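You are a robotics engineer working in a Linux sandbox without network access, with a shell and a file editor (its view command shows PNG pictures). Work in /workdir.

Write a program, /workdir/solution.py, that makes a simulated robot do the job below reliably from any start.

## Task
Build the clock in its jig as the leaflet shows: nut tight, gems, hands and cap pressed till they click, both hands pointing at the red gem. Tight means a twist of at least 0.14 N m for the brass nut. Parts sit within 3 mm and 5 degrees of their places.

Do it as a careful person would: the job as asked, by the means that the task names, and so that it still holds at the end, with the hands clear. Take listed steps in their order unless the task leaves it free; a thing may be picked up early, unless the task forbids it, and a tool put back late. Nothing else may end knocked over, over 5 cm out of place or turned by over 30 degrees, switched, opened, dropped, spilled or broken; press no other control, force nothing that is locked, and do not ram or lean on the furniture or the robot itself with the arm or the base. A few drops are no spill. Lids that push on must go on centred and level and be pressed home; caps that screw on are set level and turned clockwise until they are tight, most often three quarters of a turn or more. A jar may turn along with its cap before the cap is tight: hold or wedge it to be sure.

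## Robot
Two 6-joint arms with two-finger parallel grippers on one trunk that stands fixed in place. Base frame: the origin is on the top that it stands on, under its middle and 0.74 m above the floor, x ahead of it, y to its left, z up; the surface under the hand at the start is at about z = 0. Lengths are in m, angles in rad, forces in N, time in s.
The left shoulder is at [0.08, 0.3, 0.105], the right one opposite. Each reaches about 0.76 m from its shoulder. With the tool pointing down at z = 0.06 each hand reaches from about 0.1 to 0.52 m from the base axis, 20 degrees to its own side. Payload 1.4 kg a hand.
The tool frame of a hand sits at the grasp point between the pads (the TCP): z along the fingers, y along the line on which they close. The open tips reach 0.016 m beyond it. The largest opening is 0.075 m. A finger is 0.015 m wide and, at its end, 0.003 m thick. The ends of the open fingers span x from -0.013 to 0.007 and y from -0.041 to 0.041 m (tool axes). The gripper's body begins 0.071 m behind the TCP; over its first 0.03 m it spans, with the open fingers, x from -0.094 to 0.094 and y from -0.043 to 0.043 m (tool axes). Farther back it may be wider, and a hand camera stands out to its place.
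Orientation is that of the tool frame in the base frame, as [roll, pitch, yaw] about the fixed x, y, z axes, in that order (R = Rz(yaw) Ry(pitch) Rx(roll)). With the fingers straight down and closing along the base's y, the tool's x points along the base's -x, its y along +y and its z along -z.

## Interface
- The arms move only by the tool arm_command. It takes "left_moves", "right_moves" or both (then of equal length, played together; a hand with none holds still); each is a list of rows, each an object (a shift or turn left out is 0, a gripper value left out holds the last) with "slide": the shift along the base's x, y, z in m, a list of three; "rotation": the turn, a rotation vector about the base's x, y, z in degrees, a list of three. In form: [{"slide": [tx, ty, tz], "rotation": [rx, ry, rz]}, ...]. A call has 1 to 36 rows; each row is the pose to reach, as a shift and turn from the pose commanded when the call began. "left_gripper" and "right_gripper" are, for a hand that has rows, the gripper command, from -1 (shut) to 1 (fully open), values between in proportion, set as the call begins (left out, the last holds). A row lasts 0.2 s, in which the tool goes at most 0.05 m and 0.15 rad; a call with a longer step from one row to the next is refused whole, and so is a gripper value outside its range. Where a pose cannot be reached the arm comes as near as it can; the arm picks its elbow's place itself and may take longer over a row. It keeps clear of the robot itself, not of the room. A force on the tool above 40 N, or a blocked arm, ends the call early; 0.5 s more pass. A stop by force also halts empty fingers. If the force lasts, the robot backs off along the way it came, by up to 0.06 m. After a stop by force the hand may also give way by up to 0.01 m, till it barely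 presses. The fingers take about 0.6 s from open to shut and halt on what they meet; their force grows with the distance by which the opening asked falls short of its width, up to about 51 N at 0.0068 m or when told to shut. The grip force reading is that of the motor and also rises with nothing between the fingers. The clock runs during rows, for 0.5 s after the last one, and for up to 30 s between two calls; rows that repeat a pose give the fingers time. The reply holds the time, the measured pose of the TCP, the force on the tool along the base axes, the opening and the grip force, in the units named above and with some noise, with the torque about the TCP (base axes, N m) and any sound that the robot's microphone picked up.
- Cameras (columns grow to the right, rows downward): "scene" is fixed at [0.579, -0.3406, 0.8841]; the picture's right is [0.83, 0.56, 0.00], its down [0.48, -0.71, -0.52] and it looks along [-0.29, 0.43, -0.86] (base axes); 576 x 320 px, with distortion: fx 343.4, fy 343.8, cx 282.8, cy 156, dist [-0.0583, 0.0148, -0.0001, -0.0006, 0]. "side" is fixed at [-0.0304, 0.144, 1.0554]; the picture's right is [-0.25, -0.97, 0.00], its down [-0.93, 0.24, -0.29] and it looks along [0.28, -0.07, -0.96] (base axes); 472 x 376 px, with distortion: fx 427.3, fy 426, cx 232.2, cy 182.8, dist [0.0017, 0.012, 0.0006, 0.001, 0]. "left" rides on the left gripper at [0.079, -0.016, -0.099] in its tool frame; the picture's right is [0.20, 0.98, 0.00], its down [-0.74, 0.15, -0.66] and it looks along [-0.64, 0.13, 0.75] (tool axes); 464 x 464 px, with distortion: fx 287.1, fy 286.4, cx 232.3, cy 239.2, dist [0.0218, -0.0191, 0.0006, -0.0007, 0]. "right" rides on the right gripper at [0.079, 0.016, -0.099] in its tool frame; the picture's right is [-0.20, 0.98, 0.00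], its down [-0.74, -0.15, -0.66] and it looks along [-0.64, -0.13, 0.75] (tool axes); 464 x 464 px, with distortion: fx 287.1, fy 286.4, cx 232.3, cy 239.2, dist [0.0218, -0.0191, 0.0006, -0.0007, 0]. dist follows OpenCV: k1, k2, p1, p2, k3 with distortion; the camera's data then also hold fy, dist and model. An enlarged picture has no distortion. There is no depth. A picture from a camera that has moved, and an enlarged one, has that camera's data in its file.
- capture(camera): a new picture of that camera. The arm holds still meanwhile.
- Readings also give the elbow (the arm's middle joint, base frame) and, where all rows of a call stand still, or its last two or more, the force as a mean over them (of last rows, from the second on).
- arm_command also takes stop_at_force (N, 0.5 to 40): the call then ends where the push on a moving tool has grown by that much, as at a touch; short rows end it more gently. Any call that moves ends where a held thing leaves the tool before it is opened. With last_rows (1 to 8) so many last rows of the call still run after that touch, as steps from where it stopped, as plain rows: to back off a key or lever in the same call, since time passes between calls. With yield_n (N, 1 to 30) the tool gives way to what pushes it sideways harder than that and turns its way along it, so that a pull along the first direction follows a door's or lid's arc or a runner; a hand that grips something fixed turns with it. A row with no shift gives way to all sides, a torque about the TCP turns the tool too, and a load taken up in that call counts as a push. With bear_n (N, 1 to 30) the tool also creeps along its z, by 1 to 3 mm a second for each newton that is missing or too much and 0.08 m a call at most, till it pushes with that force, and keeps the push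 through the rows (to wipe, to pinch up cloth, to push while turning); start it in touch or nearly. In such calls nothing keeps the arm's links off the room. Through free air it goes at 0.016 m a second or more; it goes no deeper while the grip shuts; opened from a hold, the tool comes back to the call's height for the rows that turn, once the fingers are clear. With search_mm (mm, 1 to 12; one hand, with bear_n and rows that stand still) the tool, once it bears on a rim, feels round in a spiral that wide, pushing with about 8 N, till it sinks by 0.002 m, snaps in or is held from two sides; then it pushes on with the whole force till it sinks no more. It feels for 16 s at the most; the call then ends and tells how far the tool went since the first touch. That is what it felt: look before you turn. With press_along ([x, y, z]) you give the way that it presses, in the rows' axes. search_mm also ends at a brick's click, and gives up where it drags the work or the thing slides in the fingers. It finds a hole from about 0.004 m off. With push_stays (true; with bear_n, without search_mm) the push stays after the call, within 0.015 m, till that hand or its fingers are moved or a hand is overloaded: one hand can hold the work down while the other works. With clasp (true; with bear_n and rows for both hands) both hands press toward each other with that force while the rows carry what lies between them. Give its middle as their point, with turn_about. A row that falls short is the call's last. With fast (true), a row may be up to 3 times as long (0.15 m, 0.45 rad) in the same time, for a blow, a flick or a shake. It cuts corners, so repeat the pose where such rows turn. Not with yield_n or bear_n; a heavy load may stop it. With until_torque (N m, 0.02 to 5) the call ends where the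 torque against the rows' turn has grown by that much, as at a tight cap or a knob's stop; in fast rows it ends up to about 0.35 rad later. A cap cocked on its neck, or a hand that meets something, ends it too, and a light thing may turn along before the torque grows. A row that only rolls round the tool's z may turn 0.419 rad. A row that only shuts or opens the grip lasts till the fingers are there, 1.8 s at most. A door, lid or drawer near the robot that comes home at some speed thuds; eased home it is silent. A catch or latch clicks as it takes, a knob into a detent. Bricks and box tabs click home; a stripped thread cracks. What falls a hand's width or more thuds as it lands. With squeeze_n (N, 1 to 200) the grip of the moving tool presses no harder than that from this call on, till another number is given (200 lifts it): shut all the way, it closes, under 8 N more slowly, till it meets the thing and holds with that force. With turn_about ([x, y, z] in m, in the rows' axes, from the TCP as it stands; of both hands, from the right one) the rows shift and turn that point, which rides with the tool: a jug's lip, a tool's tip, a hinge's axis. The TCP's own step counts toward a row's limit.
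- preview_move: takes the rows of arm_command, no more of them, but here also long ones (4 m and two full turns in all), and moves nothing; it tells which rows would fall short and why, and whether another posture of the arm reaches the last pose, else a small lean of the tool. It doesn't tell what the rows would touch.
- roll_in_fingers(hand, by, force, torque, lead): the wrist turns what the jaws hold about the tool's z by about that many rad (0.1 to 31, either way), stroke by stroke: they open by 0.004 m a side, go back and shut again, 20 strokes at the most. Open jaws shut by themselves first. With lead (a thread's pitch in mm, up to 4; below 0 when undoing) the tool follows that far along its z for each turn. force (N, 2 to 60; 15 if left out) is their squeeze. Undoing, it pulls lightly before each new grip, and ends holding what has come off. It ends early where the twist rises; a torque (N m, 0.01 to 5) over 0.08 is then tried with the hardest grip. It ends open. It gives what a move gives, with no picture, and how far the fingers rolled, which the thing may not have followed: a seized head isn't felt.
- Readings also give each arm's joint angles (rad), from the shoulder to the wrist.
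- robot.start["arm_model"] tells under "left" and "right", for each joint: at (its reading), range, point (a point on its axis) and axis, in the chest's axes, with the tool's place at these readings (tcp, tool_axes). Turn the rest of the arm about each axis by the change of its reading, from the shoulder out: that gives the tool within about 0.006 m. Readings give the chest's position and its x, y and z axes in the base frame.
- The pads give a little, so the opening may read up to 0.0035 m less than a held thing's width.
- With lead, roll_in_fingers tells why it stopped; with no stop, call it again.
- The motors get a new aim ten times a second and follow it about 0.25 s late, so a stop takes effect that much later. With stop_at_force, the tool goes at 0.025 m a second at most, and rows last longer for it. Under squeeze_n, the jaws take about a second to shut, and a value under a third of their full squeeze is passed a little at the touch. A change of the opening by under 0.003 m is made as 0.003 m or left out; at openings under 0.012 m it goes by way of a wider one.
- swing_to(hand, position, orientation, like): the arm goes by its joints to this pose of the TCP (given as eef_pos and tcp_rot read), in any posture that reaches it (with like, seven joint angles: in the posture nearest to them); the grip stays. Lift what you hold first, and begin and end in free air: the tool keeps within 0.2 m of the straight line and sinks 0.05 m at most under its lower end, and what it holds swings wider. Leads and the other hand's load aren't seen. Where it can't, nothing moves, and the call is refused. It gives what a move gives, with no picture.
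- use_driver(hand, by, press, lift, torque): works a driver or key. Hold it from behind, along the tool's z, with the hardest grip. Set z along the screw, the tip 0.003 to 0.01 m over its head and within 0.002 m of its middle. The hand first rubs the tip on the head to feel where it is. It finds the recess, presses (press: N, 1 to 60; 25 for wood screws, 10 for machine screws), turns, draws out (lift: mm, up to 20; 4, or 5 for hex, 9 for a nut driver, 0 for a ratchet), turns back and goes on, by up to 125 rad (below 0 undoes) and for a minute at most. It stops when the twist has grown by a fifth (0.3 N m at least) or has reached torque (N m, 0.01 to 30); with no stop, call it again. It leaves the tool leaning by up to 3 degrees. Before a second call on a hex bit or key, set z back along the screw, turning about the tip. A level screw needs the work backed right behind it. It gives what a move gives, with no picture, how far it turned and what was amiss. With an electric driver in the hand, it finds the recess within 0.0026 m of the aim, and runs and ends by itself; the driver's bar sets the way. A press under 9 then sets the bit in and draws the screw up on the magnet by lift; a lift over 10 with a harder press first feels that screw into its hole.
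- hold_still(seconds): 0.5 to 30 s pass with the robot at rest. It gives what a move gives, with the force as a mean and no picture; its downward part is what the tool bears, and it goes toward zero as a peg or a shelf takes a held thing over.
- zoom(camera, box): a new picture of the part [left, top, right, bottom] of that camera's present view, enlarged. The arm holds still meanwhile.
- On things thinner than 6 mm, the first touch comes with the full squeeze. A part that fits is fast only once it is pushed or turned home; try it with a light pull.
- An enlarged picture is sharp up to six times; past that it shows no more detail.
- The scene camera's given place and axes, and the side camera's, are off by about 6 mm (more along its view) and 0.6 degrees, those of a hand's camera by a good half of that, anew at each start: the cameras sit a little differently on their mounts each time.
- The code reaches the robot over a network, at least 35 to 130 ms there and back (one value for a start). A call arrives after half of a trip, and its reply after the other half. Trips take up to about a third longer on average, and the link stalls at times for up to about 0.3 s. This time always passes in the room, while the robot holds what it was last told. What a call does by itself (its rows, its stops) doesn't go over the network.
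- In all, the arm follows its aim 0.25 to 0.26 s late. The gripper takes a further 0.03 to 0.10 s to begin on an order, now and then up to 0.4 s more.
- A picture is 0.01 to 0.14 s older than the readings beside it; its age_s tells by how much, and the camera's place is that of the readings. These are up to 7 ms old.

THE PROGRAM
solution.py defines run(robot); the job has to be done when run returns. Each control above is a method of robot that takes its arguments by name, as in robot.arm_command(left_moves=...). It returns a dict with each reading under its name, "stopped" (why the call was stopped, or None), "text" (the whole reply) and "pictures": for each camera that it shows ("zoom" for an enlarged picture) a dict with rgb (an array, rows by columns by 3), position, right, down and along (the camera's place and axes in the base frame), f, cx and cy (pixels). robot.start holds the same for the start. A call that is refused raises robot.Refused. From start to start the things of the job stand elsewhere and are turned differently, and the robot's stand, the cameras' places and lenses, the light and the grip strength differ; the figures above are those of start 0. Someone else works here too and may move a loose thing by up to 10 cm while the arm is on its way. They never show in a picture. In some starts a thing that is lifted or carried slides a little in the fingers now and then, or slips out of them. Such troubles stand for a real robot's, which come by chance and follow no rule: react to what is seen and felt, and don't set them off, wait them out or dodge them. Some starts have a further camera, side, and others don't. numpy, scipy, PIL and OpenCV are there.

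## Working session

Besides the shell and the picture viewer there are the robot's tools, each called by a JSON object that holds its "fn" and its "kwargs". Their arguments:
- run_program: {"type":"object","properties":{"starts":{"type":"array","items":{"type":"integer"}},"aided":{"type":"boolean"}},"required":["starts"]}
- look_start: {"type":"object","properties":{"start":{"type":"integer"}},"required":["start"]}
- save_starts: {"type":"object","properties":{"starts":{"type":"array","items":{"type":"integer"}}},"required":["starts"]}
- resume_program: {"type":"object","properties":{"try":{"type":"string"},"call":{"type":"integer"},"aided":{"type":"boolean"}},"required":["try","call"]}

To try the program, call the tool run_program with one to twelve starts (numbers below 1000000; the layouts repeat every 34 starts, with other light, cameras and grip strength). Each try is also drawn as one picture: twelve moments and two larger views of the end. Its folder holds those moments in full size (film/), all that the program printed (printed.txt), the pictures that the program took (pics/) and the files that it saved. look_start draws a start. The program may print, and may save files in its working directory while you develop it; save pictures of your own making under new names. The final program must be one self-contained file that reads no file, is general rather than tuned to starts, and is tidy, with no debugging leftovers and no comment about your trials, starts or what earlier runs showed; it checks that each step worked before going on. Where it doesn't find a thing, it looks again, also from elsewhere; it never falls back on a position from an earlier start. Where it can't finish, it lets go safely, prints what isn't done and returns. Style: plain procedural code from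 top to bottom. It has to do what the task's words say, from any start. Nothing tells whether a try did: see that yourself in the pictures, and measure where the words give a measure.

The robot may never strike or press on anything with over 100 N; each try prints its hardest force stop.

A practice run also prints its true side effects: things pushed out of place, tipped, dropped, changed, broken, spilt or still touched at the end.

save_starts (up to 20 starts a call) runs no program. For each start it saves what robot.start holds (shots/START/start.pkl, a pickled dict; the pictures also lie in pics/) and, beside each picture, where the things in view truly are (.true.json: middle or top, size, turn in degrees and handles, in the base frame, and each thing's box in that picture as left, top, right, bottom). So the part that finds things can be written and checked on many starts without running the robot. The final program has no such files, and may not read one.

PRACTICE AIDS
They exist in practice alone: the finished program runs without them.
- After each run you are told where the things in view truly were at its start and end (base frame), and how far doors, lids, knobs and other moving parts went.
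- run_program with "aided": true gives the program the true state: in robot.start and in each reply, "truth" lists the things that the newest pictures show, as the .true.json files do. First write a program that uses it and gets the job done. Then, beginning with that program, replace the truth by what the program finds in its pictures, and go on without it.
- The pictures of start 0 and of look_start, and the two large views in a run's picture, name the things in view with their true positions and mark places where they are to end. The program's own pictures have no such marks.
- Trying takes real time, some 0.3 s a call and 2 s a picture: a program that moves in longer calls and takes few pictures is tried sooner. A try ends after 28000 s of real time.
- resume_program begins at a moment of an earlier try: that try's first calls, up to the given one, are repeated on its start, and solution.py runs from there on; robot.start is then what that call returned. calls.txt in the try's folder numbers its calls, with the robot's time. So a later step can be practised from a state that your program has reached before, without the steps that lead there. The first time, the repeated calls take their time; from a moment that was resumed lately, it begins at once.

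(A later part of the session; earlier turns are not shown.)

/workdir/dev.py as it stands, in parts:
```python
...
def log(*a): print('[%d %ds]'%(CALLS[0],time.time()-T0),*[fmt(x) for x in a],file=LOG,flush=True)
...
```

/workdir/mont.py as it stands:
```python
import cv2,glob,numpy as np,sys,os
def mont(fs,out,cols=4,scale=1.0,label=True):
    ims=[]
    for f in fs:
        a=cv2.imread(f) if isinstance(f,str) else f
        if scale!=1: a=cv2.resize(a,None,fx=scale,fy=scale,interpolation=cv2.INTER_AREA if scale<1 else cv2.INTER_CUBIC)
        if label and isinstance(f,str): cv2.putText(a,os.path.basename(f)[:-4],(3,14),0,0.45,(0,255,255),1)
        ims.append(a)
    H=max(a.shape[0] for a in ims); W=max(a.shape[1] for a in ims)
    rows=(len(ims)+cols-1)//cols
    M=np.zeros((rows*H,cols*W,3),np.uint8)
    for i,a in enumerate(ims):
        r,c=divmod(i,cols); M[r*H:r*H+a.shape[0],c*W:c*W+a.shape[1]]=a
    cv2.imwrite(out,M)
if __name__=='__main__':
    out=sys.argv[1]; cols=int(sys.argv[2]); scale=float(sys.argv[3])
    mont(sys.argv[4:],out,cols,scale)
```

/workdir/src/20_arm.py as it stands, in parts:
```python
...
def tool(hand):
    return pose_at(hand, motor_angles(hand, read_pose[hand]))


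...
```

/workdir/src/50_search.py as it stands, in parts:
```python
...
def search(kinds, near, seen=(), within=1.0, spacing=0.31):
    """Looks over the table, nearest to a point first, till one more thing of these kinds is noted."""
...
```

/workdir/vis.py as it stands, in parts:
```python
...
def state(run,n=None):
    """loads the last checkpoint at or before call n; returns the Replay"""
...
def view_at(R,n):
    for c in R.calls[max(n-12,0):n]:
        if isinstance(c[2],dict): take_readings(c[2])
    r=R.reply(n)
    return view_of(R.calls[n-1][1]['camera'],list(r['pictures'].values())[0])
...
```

```bash
cd /workdir && cat > r2.py <<'E'
import re,glob,collections,numpy as np
rows=[]
for f in sorted(glob.glob(sys.argv[1] if (sys:=__import__('sys')).argv[1:] else 'runs/032_*/log.txt')):
    for l in open(f):
        m=re.search(r'\[(\d+) .*RESULT (\w) (\w+) lean (\S+) rel (\S+) at \((.*?)\) F \[(.*?)\] (\w+) \((.*?)\) truth (.*)',l)
        if m:
            a=[float(x.lstrip('yt')) for x in m[6].split()]; b=[float(x.lstrip('yt')) for x in m[9].split()]; t=eval(m[10])
            d=np.hypot(t['centre'][0]*1000-a[0],t['centre'][1]*1000-a[1]) if t else 999; z=t['centre'][2]*1000 if t else 8
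            odd=m[8]=='OK' and min(abs(b[4]-x) for x in (0,31,89,118,134,180))>7
            rows.append(dict(run=f[14:-8],n=int(m[1]),M=m[2],x=a[0],y=a[1],z0=a[2],tilt=a[4],ok=m[8]=='OK',end=b[4],d=d,z=z,odd=odd,bad=z<7.5 or d>32 or odd or m[8]!='OK',t=t))
if __name__=='__main__':
    print(rows[0]['t'])
    g=collections.defaultdict(list)
    for r in rows: g[int(round(r['x']/25)*25),int(round(r['y']/25)*25)].append(r)
    for k in sorted(g):
        if len(g[k])>3: print(k,len(g[k]),'bad',sum(r['bad'] for r in g[k]),'sunk',sum(r['z']<7.5 for r in g[k]),end=' | ')
    print()
    for lo,hi in ((0,7),(7,16),(16,25),(25,29),(29,33),(33,38),(38,45),(45,60),(60,80),(80,100),(100,181)):
        k=[r for r in rows if lo<=r['tilt']<hi]
        print(lo,hi,'n',len(k),'bad',sum(r['bad'] for r in k),'sunk',sum(r['z']<7.5 for r in k),'far',sum(r['d']>32 for r in k),' not C: n',sum(r['M']!='C' for r in k),'bad',sum(r['bad'] for r in k if r['M']!='C'))
    print([(r['M'],round(r['tilt']),int(r['z']),round(r['end']) if r['ok'] else 'L') for r in rows if r['z']<7.5])
E
python3 r2.py
```

```text
{'centre': [0.177, 0.016, 0.008], 'yaw': 71.0, 'tilt': 0, 'foot_top_z': [-0.001, 0.016]}
(125, 25) 11 bad 8 sunk 4 | (150, -25) 4 bad 4 sunk 4 | (150, 0) 6 bad 6 sunk 2 | (150, 25) 43 bad 26 sunk 7 | (150, 50) 13 bad 7 sunk 2 | (150, 75) 5 bad 2 sunk 1 | (175, -25) 47 bad 36 sunk 8 | (175, 25) 51 bad 30 sunk 15 | (175, 50) 8 bad 7 sunk 1 | (175, 75) 19 bad 13 sunk 3 | (200, -25) 31 bad 26 sunk 9 | (200, 25) 12 bad 12 sunk 1 | (200, 50) 47 bad 18 sunk 5 | (200, 75) 8 bad 2 sunk 1 | 
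0 7 n 0 bad 0 sunk 0 far 0  not C: n 0 bad 0
7 16 n 39 bad 29 sunk 10 far 19  not C: n 28 bad 20
16 25 n 34 bad 25 sunk 18 far 11  not C: n 26 bad 22
25 29 n 2 bad 1 sunk 0 far 1  not C: n 2 bad 1
29 33 n 56 bad 32 sunk 13 far 21  not C: n 45 bad 22
33 38 n 5 bad 4 sunk 1 far 3  not C: n 3 bad 2
38 45 n 41 bad 34 sunk 14 far 17  not C: n 28 bad 23
45 60 n 26 bad 20 sunk 7 far 13  not C: n 21 bad 16
60 80 n 47 bad 26 sunk 2 far 25  not C: n 30 bad 13
80 100 n 52 bad 24 sunk 1 far 22  not C: n 40 bad 18
100 181 n 23 bad 17 sunk 4 far 16  not C: n 16 bad 11
[('D', 22, 6, 'L'), ('C', 20, 6, 118), ('C', 11, 7, 2), ('A', 41, 7, 1), ('D', 43, -9, 17), ('B', 30, -9, 31), ('A', 29, 6, 'L'), ('C', 40, 7, 18), ('B', 20, -9, 'L'), ('A', 41, 7, 'L'), ('B', 50, 6, 'L'), ('D', 38, -9, 1), ('A', 30, 7, 18), ('C', 31, 7, 13), ('B', 41, 6, 136), ('C', 58, -9, 127), ('C', 30, 7, 1), ('D', 42, 6, 'L'), ('C', 30, 7, 1), ('B', 8, 6, 'L'), ('A', 147, -9, 'L'), ('D', 18, -9, 'L'), ('D', 46, 7, 1), ('B', 22, 6, 16), ('D', 33, 7, 2), ('A', 47, 7, 1), ('C', 40, -9, 'L'), ('D', 30, 7, 'L'), ('D', 39, 7, 1), ('B', 18, 6, 'L'), ('B', 20, 7, 0), ('A', 50, 7, 17), ('A', 20, 6, 'L'), ('A', 32, 7, 0), ('D', 10, -9, 2), ('A', 12, 6, 'L'), ('A', 41, 7, 'L'), ('A', 20, -9, 'L'), ('C', 45, 7, 'L'), ('A', 31, -9, 19), ('D', 32, -9, 30), ('D', 10, -8, 1), ('D', 41, 5, 'L'), ('C', 30, 6, 'L'), ('C', 13, -9, 'L'), ('C', 19, 7, 0), ('D', 11, 7, 0), ('C', 11, 7, 0), ('C', 19, 7, 0), ('D', 21, 5, 'L'), ('B', 41, 7, 12), ('D', 21, 5, 'L'), ('C', 12, 7, 1), ('A', 21, 7, 1), ('B', 20, 7, 2), ('D', 21, 7, 6), ('C', 40, 4, 'L'), ('A', 20, -9, 0), ('A', 31, -9, 31), ('C', 30, -9, 1), ('B', 20, -9, 1), ('B', 51, 4, 'L'), ('A', 8, 6, 'L'), ('D', 41, 7, 16), ('C', 81, -9, 180), ('D', 130, -9, 88), ('B', 74, -9, 90), ('C', 77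, -8, 142), ('C', 149, -9, 118), ('C', 111, -9, 127)]
```

```bash
cd /workdir && cat > r3.py <<'E'
from vis import *
import re
for s,n in ((15,118),(17,560),(28,271),(29,298),(29,527),(30,389),(4,431),(4,745),(7,643),(8,187),(8,429),(32,288)):
    run=f'032_start{s}'; R=state(run)
    for k in range(n-1,0,-1):
        c=R.calls[k-1]
        if c[0]=='zoom': break
    v=view_at(R,k); g=[t for t in c[2].get('truth',[]) if 'gem' in t['name'] and np.linalg.norm(np.array(t['centre'])-v.tool[:3,3])<.045]
    print(s,n,[(t['centre'],t['tilt'],t['foot_top_z']) for t in g])
E
python3 r3.py; python3 - <<'E'
import sys; sys.argv=sys.argv[:1]
from r2 import rows
for lo,hi in ((7,25),(25,35),(35,55),(55,80),(80,100),(100,181)):
    k=[r for r in rows if lo<=r['tilt']<hi and r['d']<14 and r['M']!='C']
    print(lo,hi,len(k),[(r['t']['tilt'],round(r['t']['foot_top_z'][0]*1000),round(r['end']) if r['ok'] else 'L') for r in k])
E
```

```text
15 118 []
17 560 [([0.145, 0.018, 0.008], 90, [-0.002, 0.018])]
28 271 [([0.136, -0.019, 0.008], 90, [-0.002, 0.018]), ([0.165, -0.027, 0.03], 82, [0.018, 0.042])]
29 298 [([0.15, 0.016, 0.032], 15, [0.021, 0.044])]
29 527 [([0.188, 0.015, 0.032], 149, [0.019, 0.045])]
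30 389 [([0.191, 0.06, 0.032], 21, [0.02, 0.044])]
4 431 [([0.17, -0.031, 0.034], 36, [0.021, 0.048])]
4 745 []
7 643 []
8 187 [([0.148, 0.022, 0.03], 40, [0.017, 0.042])]
8 429 []
32 288 [([0.195, 0.063, 0.033], 39, [0.02, 0.046])]
7 25 28 [(0, -2, 'L'), (0, -1, 1), (6, -1, 1), (0, 0, 2), (0, 0, 1), (2, -1, 0), (0, -2, 'L'), (0, -3, 16), (3, -1, 'L'), (31, -4, 31), (0, 0, 0), (0, 0, 0), (0, 0, 1), (0, -2, 'L'), (0, -1, 0), (0, 0, 2), (0, -2, 'L'), (0, -3, 'L'), (0, -2, 0), (0, -4, 'L'), (2, -1, 1), (9, -1, 8), (0, -4, 'L'), (0, -1, 1), (0, -1, 1), (0, -2, 2), (2, -2, 6), (0, -2, 'L')]
25 35 29 [(31, -5, 30), (31, -4, 31), (0, -2, 'L'), (31, -4, 31), (1, -2, 18), (31, -5, 29), (31, -5, 31), (0, -2, 2), (3, -2, 'L'), (31, -5, 29), (31, -5, 31), (0, -1, 0), (31, -4, 30), (31, -5, 32), (31, -5, 32), (31, -5, 31), (31, -5, 30), (31, -4, 31), (0, 0, 1), (31, -5, 31), (31, -5, 31), (31, -5, 30), (31, -5, 32), (31, -4, 30), (31, -5, 30), (90, -3, 92), (31, -5, 31), (31, -4, 31), (31, -4, 28)]
35 55 20 [(2, -2, 1), (20, -4, 'L'), (0, -3, 'L'), (0, -2, 136), (0, 0, 19), (0, -3, 'L'), (0, -1, 1), (3, -2, 1), (2, -2, 1), (90, -1, 130), (0, -1, 17), (31, -4, 25), (0, -2, 'L'), (0, 0, 2), (0, -3, 'L'), (0, 0, 6), (0, -2, 12), (0, -5, 'L'), (18, -4, 1), (3, -2, 16)]
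55 80 18 [(90, -1, 90), (90, 0, 88), (90, -1, 90), (117, -5, 119), (137, -5, 138), (90, -2, 88), (105, -5, 88), (90, -3, 87), (90, -1, 90), (118, -5, 121), (90, -2, 86), (90, -3, 89), (90, -3, 89), (90, -1, 90), (90, -3, 87), (90, -3, 87), (137, -5, 146), (132, -5, 90)]
80 100 20 [(90, -3, 88), (90, -3, 88), (90, -3, 87), (90, -3, 87), (90, -1, 87), (90, -3, 87), (137, -5, 90), (90, -3, 90), (90, -1, 90), (90, -2, 91), (116, -3, 117), (90, -1, 89), (137, -3, 139), (90, -3, 91), (90, -3, 90), (90, -2, 89), (90, -1, 91), (90, -3, 88), (90, -1, 87), (90, -1, 131)]
100 181 5 [(139, -4, 141), (90, 0, 129), (1, -18, 'L'), (119, -5, 137), (90, -3, 128)]
```

```bash
cd /workdir && ls && wc -l src/*
```

```text
__pycache__
a1.py
a2.py
a3.py
a4.py
a5.py
a6.py
a7.py
a8.py
blob.py
c1.py
c2.py
cam0.py
d1.py
d2.py
dev.py
ed.py
exp.py
exp1.py
f1.py
f2.py
f3.py
f4.py
f5.py
f6.py
f7.py
g1.py
g2.py
g3.py
g4.py
g5.py
g6.py
h1.py
h2.py
i1.py
i10.py
i2.py
i3.py
i4.py
i5.py
i6.py
i7.py
i8.py
i9.py
j1.py
j2.py
k1.py
k2.py
k3.py
k4.py
k5.py
k6.py
k7.py
k8.py
lg.sh
lib0.py
lint.py
log.txt
m1.py
m2.py
mk.sh
mont.py
none.py
p1.py
p2.py
p3.py
p4.py
p5.py
p6.py
pics
plot.py
r1.pkl
r1.py
r2.py
r3.py
replay.py
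res.py
runs
s1.py
s2.py
sc.npy
sc.py
sc2.npy
sc2.py
shapefit.py
shots
solution.py
src
src_old
start0
t1.py
t2.py
t3.py
t4.py
t5.py
t6.py
t7.py
tab.py
tab2.py
v
vis.py
    90 src/10_geometry.py
    40 src/15_shapes.py
    45 src/16_parts.py
   137 src/20_arm.py
   305 src/30_vision.py
    66 src/35_table.py
   127 src/37_moving.py
   110 src/40_survey.py
   174 src/45_small.py
    86 src/50_search.py
   137 src/60_plan.py
   215 src/70_handle.py
   265 src/72_install.py
   176 src/75_dial.py
    55 src/80_nut.py
    69 src/90_job.py
  2097 total
```

```bash
cd /workdir && cat src/10_geometry* src/15_shapes* src/16_parts* src/20_arm*
```

```text
"""Builds the sunflower clock of the leaflet with two arms and the cameras on their hands."""
from types import SimpleNamespace as Record

import cv2
import numpy as np
from scipy.optimize import least_squares
from scipy.spatial import ConvexHull
from scipy.spatial.transform import Rotation

MM = 0.001
DEG = np.pi / 180
UP = np.array([0.0, 0.0, 1.0])
HANDS = ("left", "right")


class Trouble(Exception):
    """A step did not work."""


# ---------------------------------------------------------------- poses (4 x 4 matrices)

def unit(v):
    return v / np.maximum(np.linalg.norm(v, axis=-1, keepdims=True), 1e-12)


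def wrap(angle):
    return (angle + np.pi) % (2 * np.pi) - np.pi


def pose(rotation=None, position=(0, 0, 0)):
    T = np.eye(4)
    if rotation is not None:
        T[:3, :3] = rotation
    T[:3, 3] = position
    return T


def turn(vector):
    return cv2.Rodrigues(np.asarray(vector, float))[0]


def turn_of(rotation):
    return Rotation.from_matrix(rotation).as_rotvec()


def turn_onto(a, b):
    """The smallest rotation that takes direction a to direction b."""
    axis = np.cross(a, b)
    return turn(unit(axis) * np.arctan2(np.linalg.norm(axis), np.dot(a, b)))


def level(position, yaw=0.0):
    return pose(turn(UP * yaw), position)


def yaw_of(T):
    return np.arctan2(T[1, 0], T[0, 0])


def tilt_of(T):
    return np.arccos(np.clip(T[2, 2], -1, 1))


def inverse(T):
    return pose(T[:3, :3].T, -T[:3, :3].T @ T[:3, 3])


def placed(T, points):
    return np.asarray(points, float) @ T[:3, :3].T + T[:3, 3]


def shifted(T, shift):
    return pose(T[:3, :3], T[:3, 3] + shift)


def nudged(T, x):
    """T turned about its own origin by x[:3] and shifted by x[3:], in the outer axes."""
    return pose(turn(x[:3]) @ T[:3, :3], T[:3, 3] + x[3:6])


def difference(A, B):
    """The turn and shift that take B to A."""
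    return np.r_[turn_of(A[:3, :3] @ B[:3, :3].T), A[:3, 3] - B[:3, 3]]


def circle(radius, z=0.0, count=24):
    a = np.arange(count) * 2 * np.pi / count
    return np.c_[radius * np.cos(a), radius * np.sin(a), np.full(count, z)]




# ---------------------------------------------------------------- shapes: lists of convex solids and flat marks, in mm

def solid(colour, points):
    points = np.asarray(points, float) * MM
    planes = ConvexHull(points).equations
    return Record(colour=colour, points=points, planes=planes[np.unique(planes.round(5), axis=0, return_index=True)[1]])


def mark(colour, outline, z):
    """A flat patch that faces up. Its outline runs anticlockwise."""
    return Record(colour=colour, points=np.c_[np.asarray(outline)[:, :2], np.full(len(outline), z)] * MM, planes=None)


def lathe(colour, *rings, at=(0, 0)):
    return solid(colour, np.concatenate([circle(radius, z, 32) + [*at, 0] for radius, z in rings]))


def spot(colour, radius, z, at=(0, 0)):
    return mark(colour, circle(radius) + [*at, 0], z)


def oblong(x0, x1, y0, y1, corner=0.0):
    middles = ((x1 - corner, y1 - corner), (x0 + corner, y1 - corner), (x0 + corner, y0 + corner), (x1 - corner, y0 + corner))
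    return np.array([(x + corner * np.cos(a), y + corner * np.sin(a)) for i, (x, y) in enumerate(middles)
                     for a in (i + np.linspace(0, 1, 5 if corner else 1)) * np.pi / 2])


def prism(colour, outline, bottom, top):
    return solid(colour, [(x, y, z) for z in (bottom, top) for x, y in outline])


def mosaic(colour, inside, z, cell=2.8):
    """The patch of the dial's tiles whose middles pass the test inside(radius, angle)."""
    x, y = np.meshgrid(*2 * [(np.arange(68) - 33.5) * cell])
    tiles = np.kron(inside(np.hypot(x, y), np.arctan2(y, x)), np.ones((6, 6))).astype(np.uint8)
    outline = max(cv2.findContours(tiles, cv2.RETR_EXTERNAL, cv2.CHAIN_APPROX_SIMPLE)[0], key=len)[::-1, 0]
    return mark(colour, (np.round((outline + 0.5) / 6) - 34) * cell, z)


def gripper_shape(gap):
    """The two finger tips, the two finger roots and the body, in the tool frame."""
    def section(z, x0, x1, y0, y1):
        return [(x, gap / 2 / MM + y, z) for x in (x0, x1) for y in (y0, y1)]
    knee = section(-11.3, -28, 7, 0.65, 7.7)
    parts = (section(16, -6, 6.5, 0, 3) + knee, knee + section(-58, 7.5, 7.6, 3.9, 27) + section(-35, -53.6, -53, 3.4, 13) + section(-58, -53.6, -53, 3.4, 13))
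    return [solid("black", np.array(part) * [1, side, 1]) for part in parts for side in (1, -1)] + [prism(None, oblong(-94, 8, -72, 72), -100, -56)]


def gem_shape(colour):
    return [lathe("brass", (1.3, -4), (2.5, -2), (2.4, 0)), lathe("brass", (7.4, 0), (8, 0.6), (8, 8)),
            lathe(colour, (7.5, 8), (6.5, 10.7), (4, 13.2))]


def hand_shape(colour, bore, *half_blade):
    return [lathe(colour, (7, 0), (7, 8)), prism(colour, [*half_blade, *[(x, -y) for x, y in half_blade]], 1.3, 3.2), spot(None, bore, 8)]


BASE_TOP, TRAY_TOP, BOARD_TOP, PEDESTAL_TOP = np.array([40, 12, 8, 30]) * MM
GEM_RING, PEG_RADIUS, DIAL_RADIUS = np.array([76, 50, 95]) * MM
HALF_POCKET = [(24.5, 27.5), (8, 27.5), (8, 47.7), (-20, 47.7), (-20, 27.5), (-36.6, 27.5)]

SHAPES = {
    "base": [prism("pine", oblong(-94, 94, -94, 94), 4, 14), prism("oak", oblong(-75, 75, -75, 75, 12), 14, 39.3),
             mark(None, oblong(-75, 75, -75, 75, 12), 40), mark(None, HALF_POCKET + [(x, -y) for x, y in HALF_POCKET[::-1]], 39.5),
             lathe("brass", (2.2, 40), (2.2, 43), (1.2, 44.5), at=(50, 0)),
             *[prism(None, oblong(76, 91.6, -38, 38) @ turn(UP * k * np.pi / 2)[:2, :2], 14, 25) for k in range(4)]],
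    "tray": [prism("pine", oblong(-60, 60, -80, 80, 4), 0, 12), *[spot(None, 2.8, 12, (x, y)) for x in (-40, 0, 40) for y in (-60, -20, 20, 60)]],
    "board": [prism("pine", oblong(-56, 56, -111, 111), 0, 8)],
    "movement": [prism(None, oblong(-36, 24, -27, 27, 2.6), 0, 16), mark("label", oblong(-32.2, -20, -23.1, 23.1), 16.1),
                 lathe("brass", (4, 16), (4, 33), (3, 34)), lathe("steel", (2.5, 34), (2.5, 41.3), (1.8, 42)), lathe("steel", (1.25, 42), (1.25, 54.5))],
    "dial": [lathe(None, (95, 0), (95, 3.8)), mosaic("white", lambda r, a: r < 87.3, 4), mosaic("navy", lambda r, a: r < 64.4, 4),
             mosaic("yellow", lambda r, a: r < 47 + 10.5 * np.abs(np.sin(6 * a)) ** 1.5, 4),
             mosaic("orange", lambda r, a: r < 29.75 + 11.25 * np.abs(np.cos(6 * a)) ** 0.7, 4), mosaic("brown", lambda r, a: r < 19.4, 4)],
    "rubber washer": [lathe("rubber", (12, 0), (12, 4)), spot(None, 4.6, 4)],
    "steel washer": [lathe(None, (11, 0), (11, 1.8)), spot("steel", 11, 2), spot(None, 4.85, 2)],
    "nut": [lathe("brass", (10.3, 0), (10.9, 0.6), (10.9, 7.4), (10.3, 8)), spot(None, 4.85, 8)],
    "hour hand": hand_shape("black", 3.4, (6, 2.6), (27.7, 5.7), (42.5, 0.1)),
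    "minute hand": hand_shape("pale", 1.3, (6, 2.6), (41, 4), (62.5, 0.1)),
    "cap": [lathe("brass", (6.5, 0), (6.5, 8)), lathe("purple", (5.85, 8), (4.95, 10.2), (3.15, 12))],
    **{colour + " gem": gem_shape(colour) for colour in ("red", "blue", "green", "pink")},
    "gem": gem_shape(None),
    "pedestal": [lathe(None, (46, 0), (46, 30))],
}


# ---------------------------------------------------------------- the arms

ARM_BASE = {"left": np.array([0.06, 0.3, 0.0]), "right": np.array([0.06, -0.3, 0.0])}
PARKED_ELBOW = {"left": np.array([0.06, 0.3]), "right": np.array([0.06, -0.3])}
SHOULDER_OUT, SHOULDER_UP = 0.02, 0.105
LINKS, FOREARM_RISE = np.array([0.2640, 0.2522, 0.0740]), 1.8110
WRIST_IN_TOOL = np.array([-0.044, 0.0, -0.1663])
FINGERS_DOWN = np.diag([-1.0, 1.0, -1.0])
JOINT_LOW = np.array([-2.5, -1.536, 0.035, -1.536, -1.536, -2.059])
JOINT_HIGH = np.array([2.5, 2.059, 3.054, 1.536, 1.536, 2.059])
FULL_GAP = 0.075

robot = None
reading = {}
read_pose = {}
arm_error = {hand: np.zeros(12) for hand in HANDS}  # of the six joints, then the turn and shift of the arm's foot
trim = {hand: 0.0 for hand in HANDS}  # how much higher the tool is than that says, where it stands now
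opening = {hand: FULL_GAP for hand in HANDS}
sounds = []


def partner(hand):
    return HANDS[1 - HANDS.index(hand)]


def forward(q):
    """The tool's pose from the arm's foot. q: bearing, shoulder, elbow, wrist pitch, swing, roll."""
    rises = np.array([np.pi / 2 - q[1], FOREARM_RISE - q[1] - q[2], np.pi / 2 - q[1] - q[2] - q[3]])
    out, up = SHOULDER_OUT + LINKS @ np.cos(rises), SHOULDER_UP + LINKS @ np.sin(rises)
    R = turn(UP * q[0]) @ turn([0, q[1] + q[2] + q[3] - np.pi, 0]) @ turn([q[4], 0, 0]) @ turn(UP * q[5]) @ FINGERS_DOWN
    return pose(R, [out * np.cos(q[0]), out * np.sin(q[0]), up] - R @ WRIST_IN_TOOL)


def backward(T):
    """The joint angles for a pose from the arm's foot, and the room left before the elbow is nearly straight."""
    upper, fore, link = LINKS
    wrist = placed(T, WRIST_IN_TOOL)
    bearing = np.arctan2(wrist[1], wrist[0])
    R = turn(-UP * bearing) @ T[:3, :3] @ FINGERS_DOWN
    pitch, swing, roll = np.arctan2(R[0, 2], R[2, 2]), -np.arcsin(np.clip(R[1, 2], -1, 1)), np.arctan2(R[1, 0], R[1, 1])
    out = np.hypot(wrist[0], wrist[1]) - SHOULDER_OUT + link * np.sin(pitch)
    up = wrist[2] - SHOULDER_UP + link * np.cos(pitch)
    span = np.hypot(out, up)
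    at_shoulder = np.arccos(np.clip((upper ** 2 + span ** 2 - fore ** 2) / (2 * upper * span), -1, 1))
    at_wrist = np.arccos(np.clip((fore ** 2 + span ** 2 - upper ** 2) / (2 * fore * span), -1, 1))
    shoulder = np.pi / 2 - np.arctan2(up, out) - at_shoulder
    elbow = FOREARM_RISE - np.pi / 2 + at_shoulder + at_wrist
    stretch = at_shoulder + at_wrist - 0.3 - 10 * max(span - upper - fore, 0)
    return np.array([bearing, shoulder, elbow, pitch + np.pi - shoulder - elbow, swing, roll]), stretch


def foot_of(hand, error):
    return nudged(pose(None, ARM_BASE[hand]), error[6:])


def pose_at(hand, q):
    """Where the tool truly is when the motors stand at q."""
    return shifted(foot_of(hand, arm_error[hand]) @ forward(q + arm_error[hand][:6]), trim[hand] * UP)


def joints_for(hand, T):
    """The motor angles that put the tool at T, and the room left to a limit, the arm's foot or the other arm (below 0: out of reach)."""
    q, stretch = backward(inverse(foot_of(hand, arm_error[hand])) @ shifted(T, -trim[hand] * UP))
    q -= arm_error[hand][:6]
    apart = np.linalg.norm(placed(T, WRIST_IN_TOOL - 0.05 * UP)[:2] - PARKED_ELBOW[partner(hand)]) - 0.165
    out = np.linalg.norm((T[:3, 3] - ARM_BASE[hand])[:2]) - 0.125
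    return q, min(np.min(q - JOINT_LOW), np.min(JOINT_HIGH - q), stretch, 10 * apart, 10 * out)


def motor_angles(hand, read):
    return backward(shifted(read, -ARM_BASE[hand]))[0]


def as_read(hand, T):
    return shifted(forward(joints_for(hand, T)[0]), ARM_BASE[hand])


def take_readings(reply):
    reading.update({key: value for key, value in reply.items() if key.startswith(HANDS)})
    for hand in HANDS:
        if hand + "_eef_pos" in reply:
            read_pose[hand] = pose(Rotation.from_euler("xyz", reply[hand + "_tcp_rot"]).as_matrix(), reply[hand + "_eef_pos"])


def tool(hand):
    return pose_at(hand, motor_angles(hand, read_pose[hand]))


def hand_turn(heading, lean=0.0, side=0.0):
    """Fingers down with the camera looking along heading, then leaned ahead and aside."""
    return turn(UP * heading) @ turn([side, 0, 0]) @ turn([0, -lean, 0]) @ FINGERS_DOWN


def call(control, **arguments):
    try:
        reply = getattr(robot, control)(**arguments)
    except robot.Refused as refusal:
        raise Trouble(f"{control} was refused: {refusal}")
    take_readings(reply)
    sounds.append(str(reply.get("heard")))
    return reply


def command(hand, steps, gap=None, **options):
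    """One arm_command. Each step is a turn and a shift from the present pose."""
    rows = [{"rotation": (np.asarray(s[:3]) / DEG).tolist(), "slide": np.asarray(s[3:], float).tolist()} for s in steps]
    if gap is not None:
        opening[hand] = gap
        options[hand + "_gripper"] = float(np.clip(2 * gap / FULL_GAP - 1, -1, 1))
    reply = call("arm_command", **{hand + "_moves": rows}, **options)
    if reply["stopped"] and not options.keys() & {"bear_n", "until_torque", "stop_at_force"}:
        raise Trouble(reply["stopped"])
    return reply


def between(A, B, stride, twist):
    """Poses on the straight way from A to B, A left out."""
    d = difference(B, A)
    count = int(np.ceil(max(np.linalg.norm(d[3:]) / stride, np.linalg.norm(d[:3]) / twist, 1)))
    return [nudged(A, d * (i + 1) / count) for i in range(count)]


def follow(hand, poses, stride=0.04, rest=2, **options):
    """Takes the tool through these true poses."""
    way = [read_pose[hand]]
    for T in poses:
        way += between(way[-1], as_read(hand, T), stride, 0.38 if options.get("fast") else 0.13)
    way += way[-1:] * rest
    for first in range(0, len(way) - 1, 36):
        reply = command(hand, [difference(T, way[first]) for T in way[first + 1:first + 37]], **options)
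        if reply["stopped"]:
            break
    return reply
```

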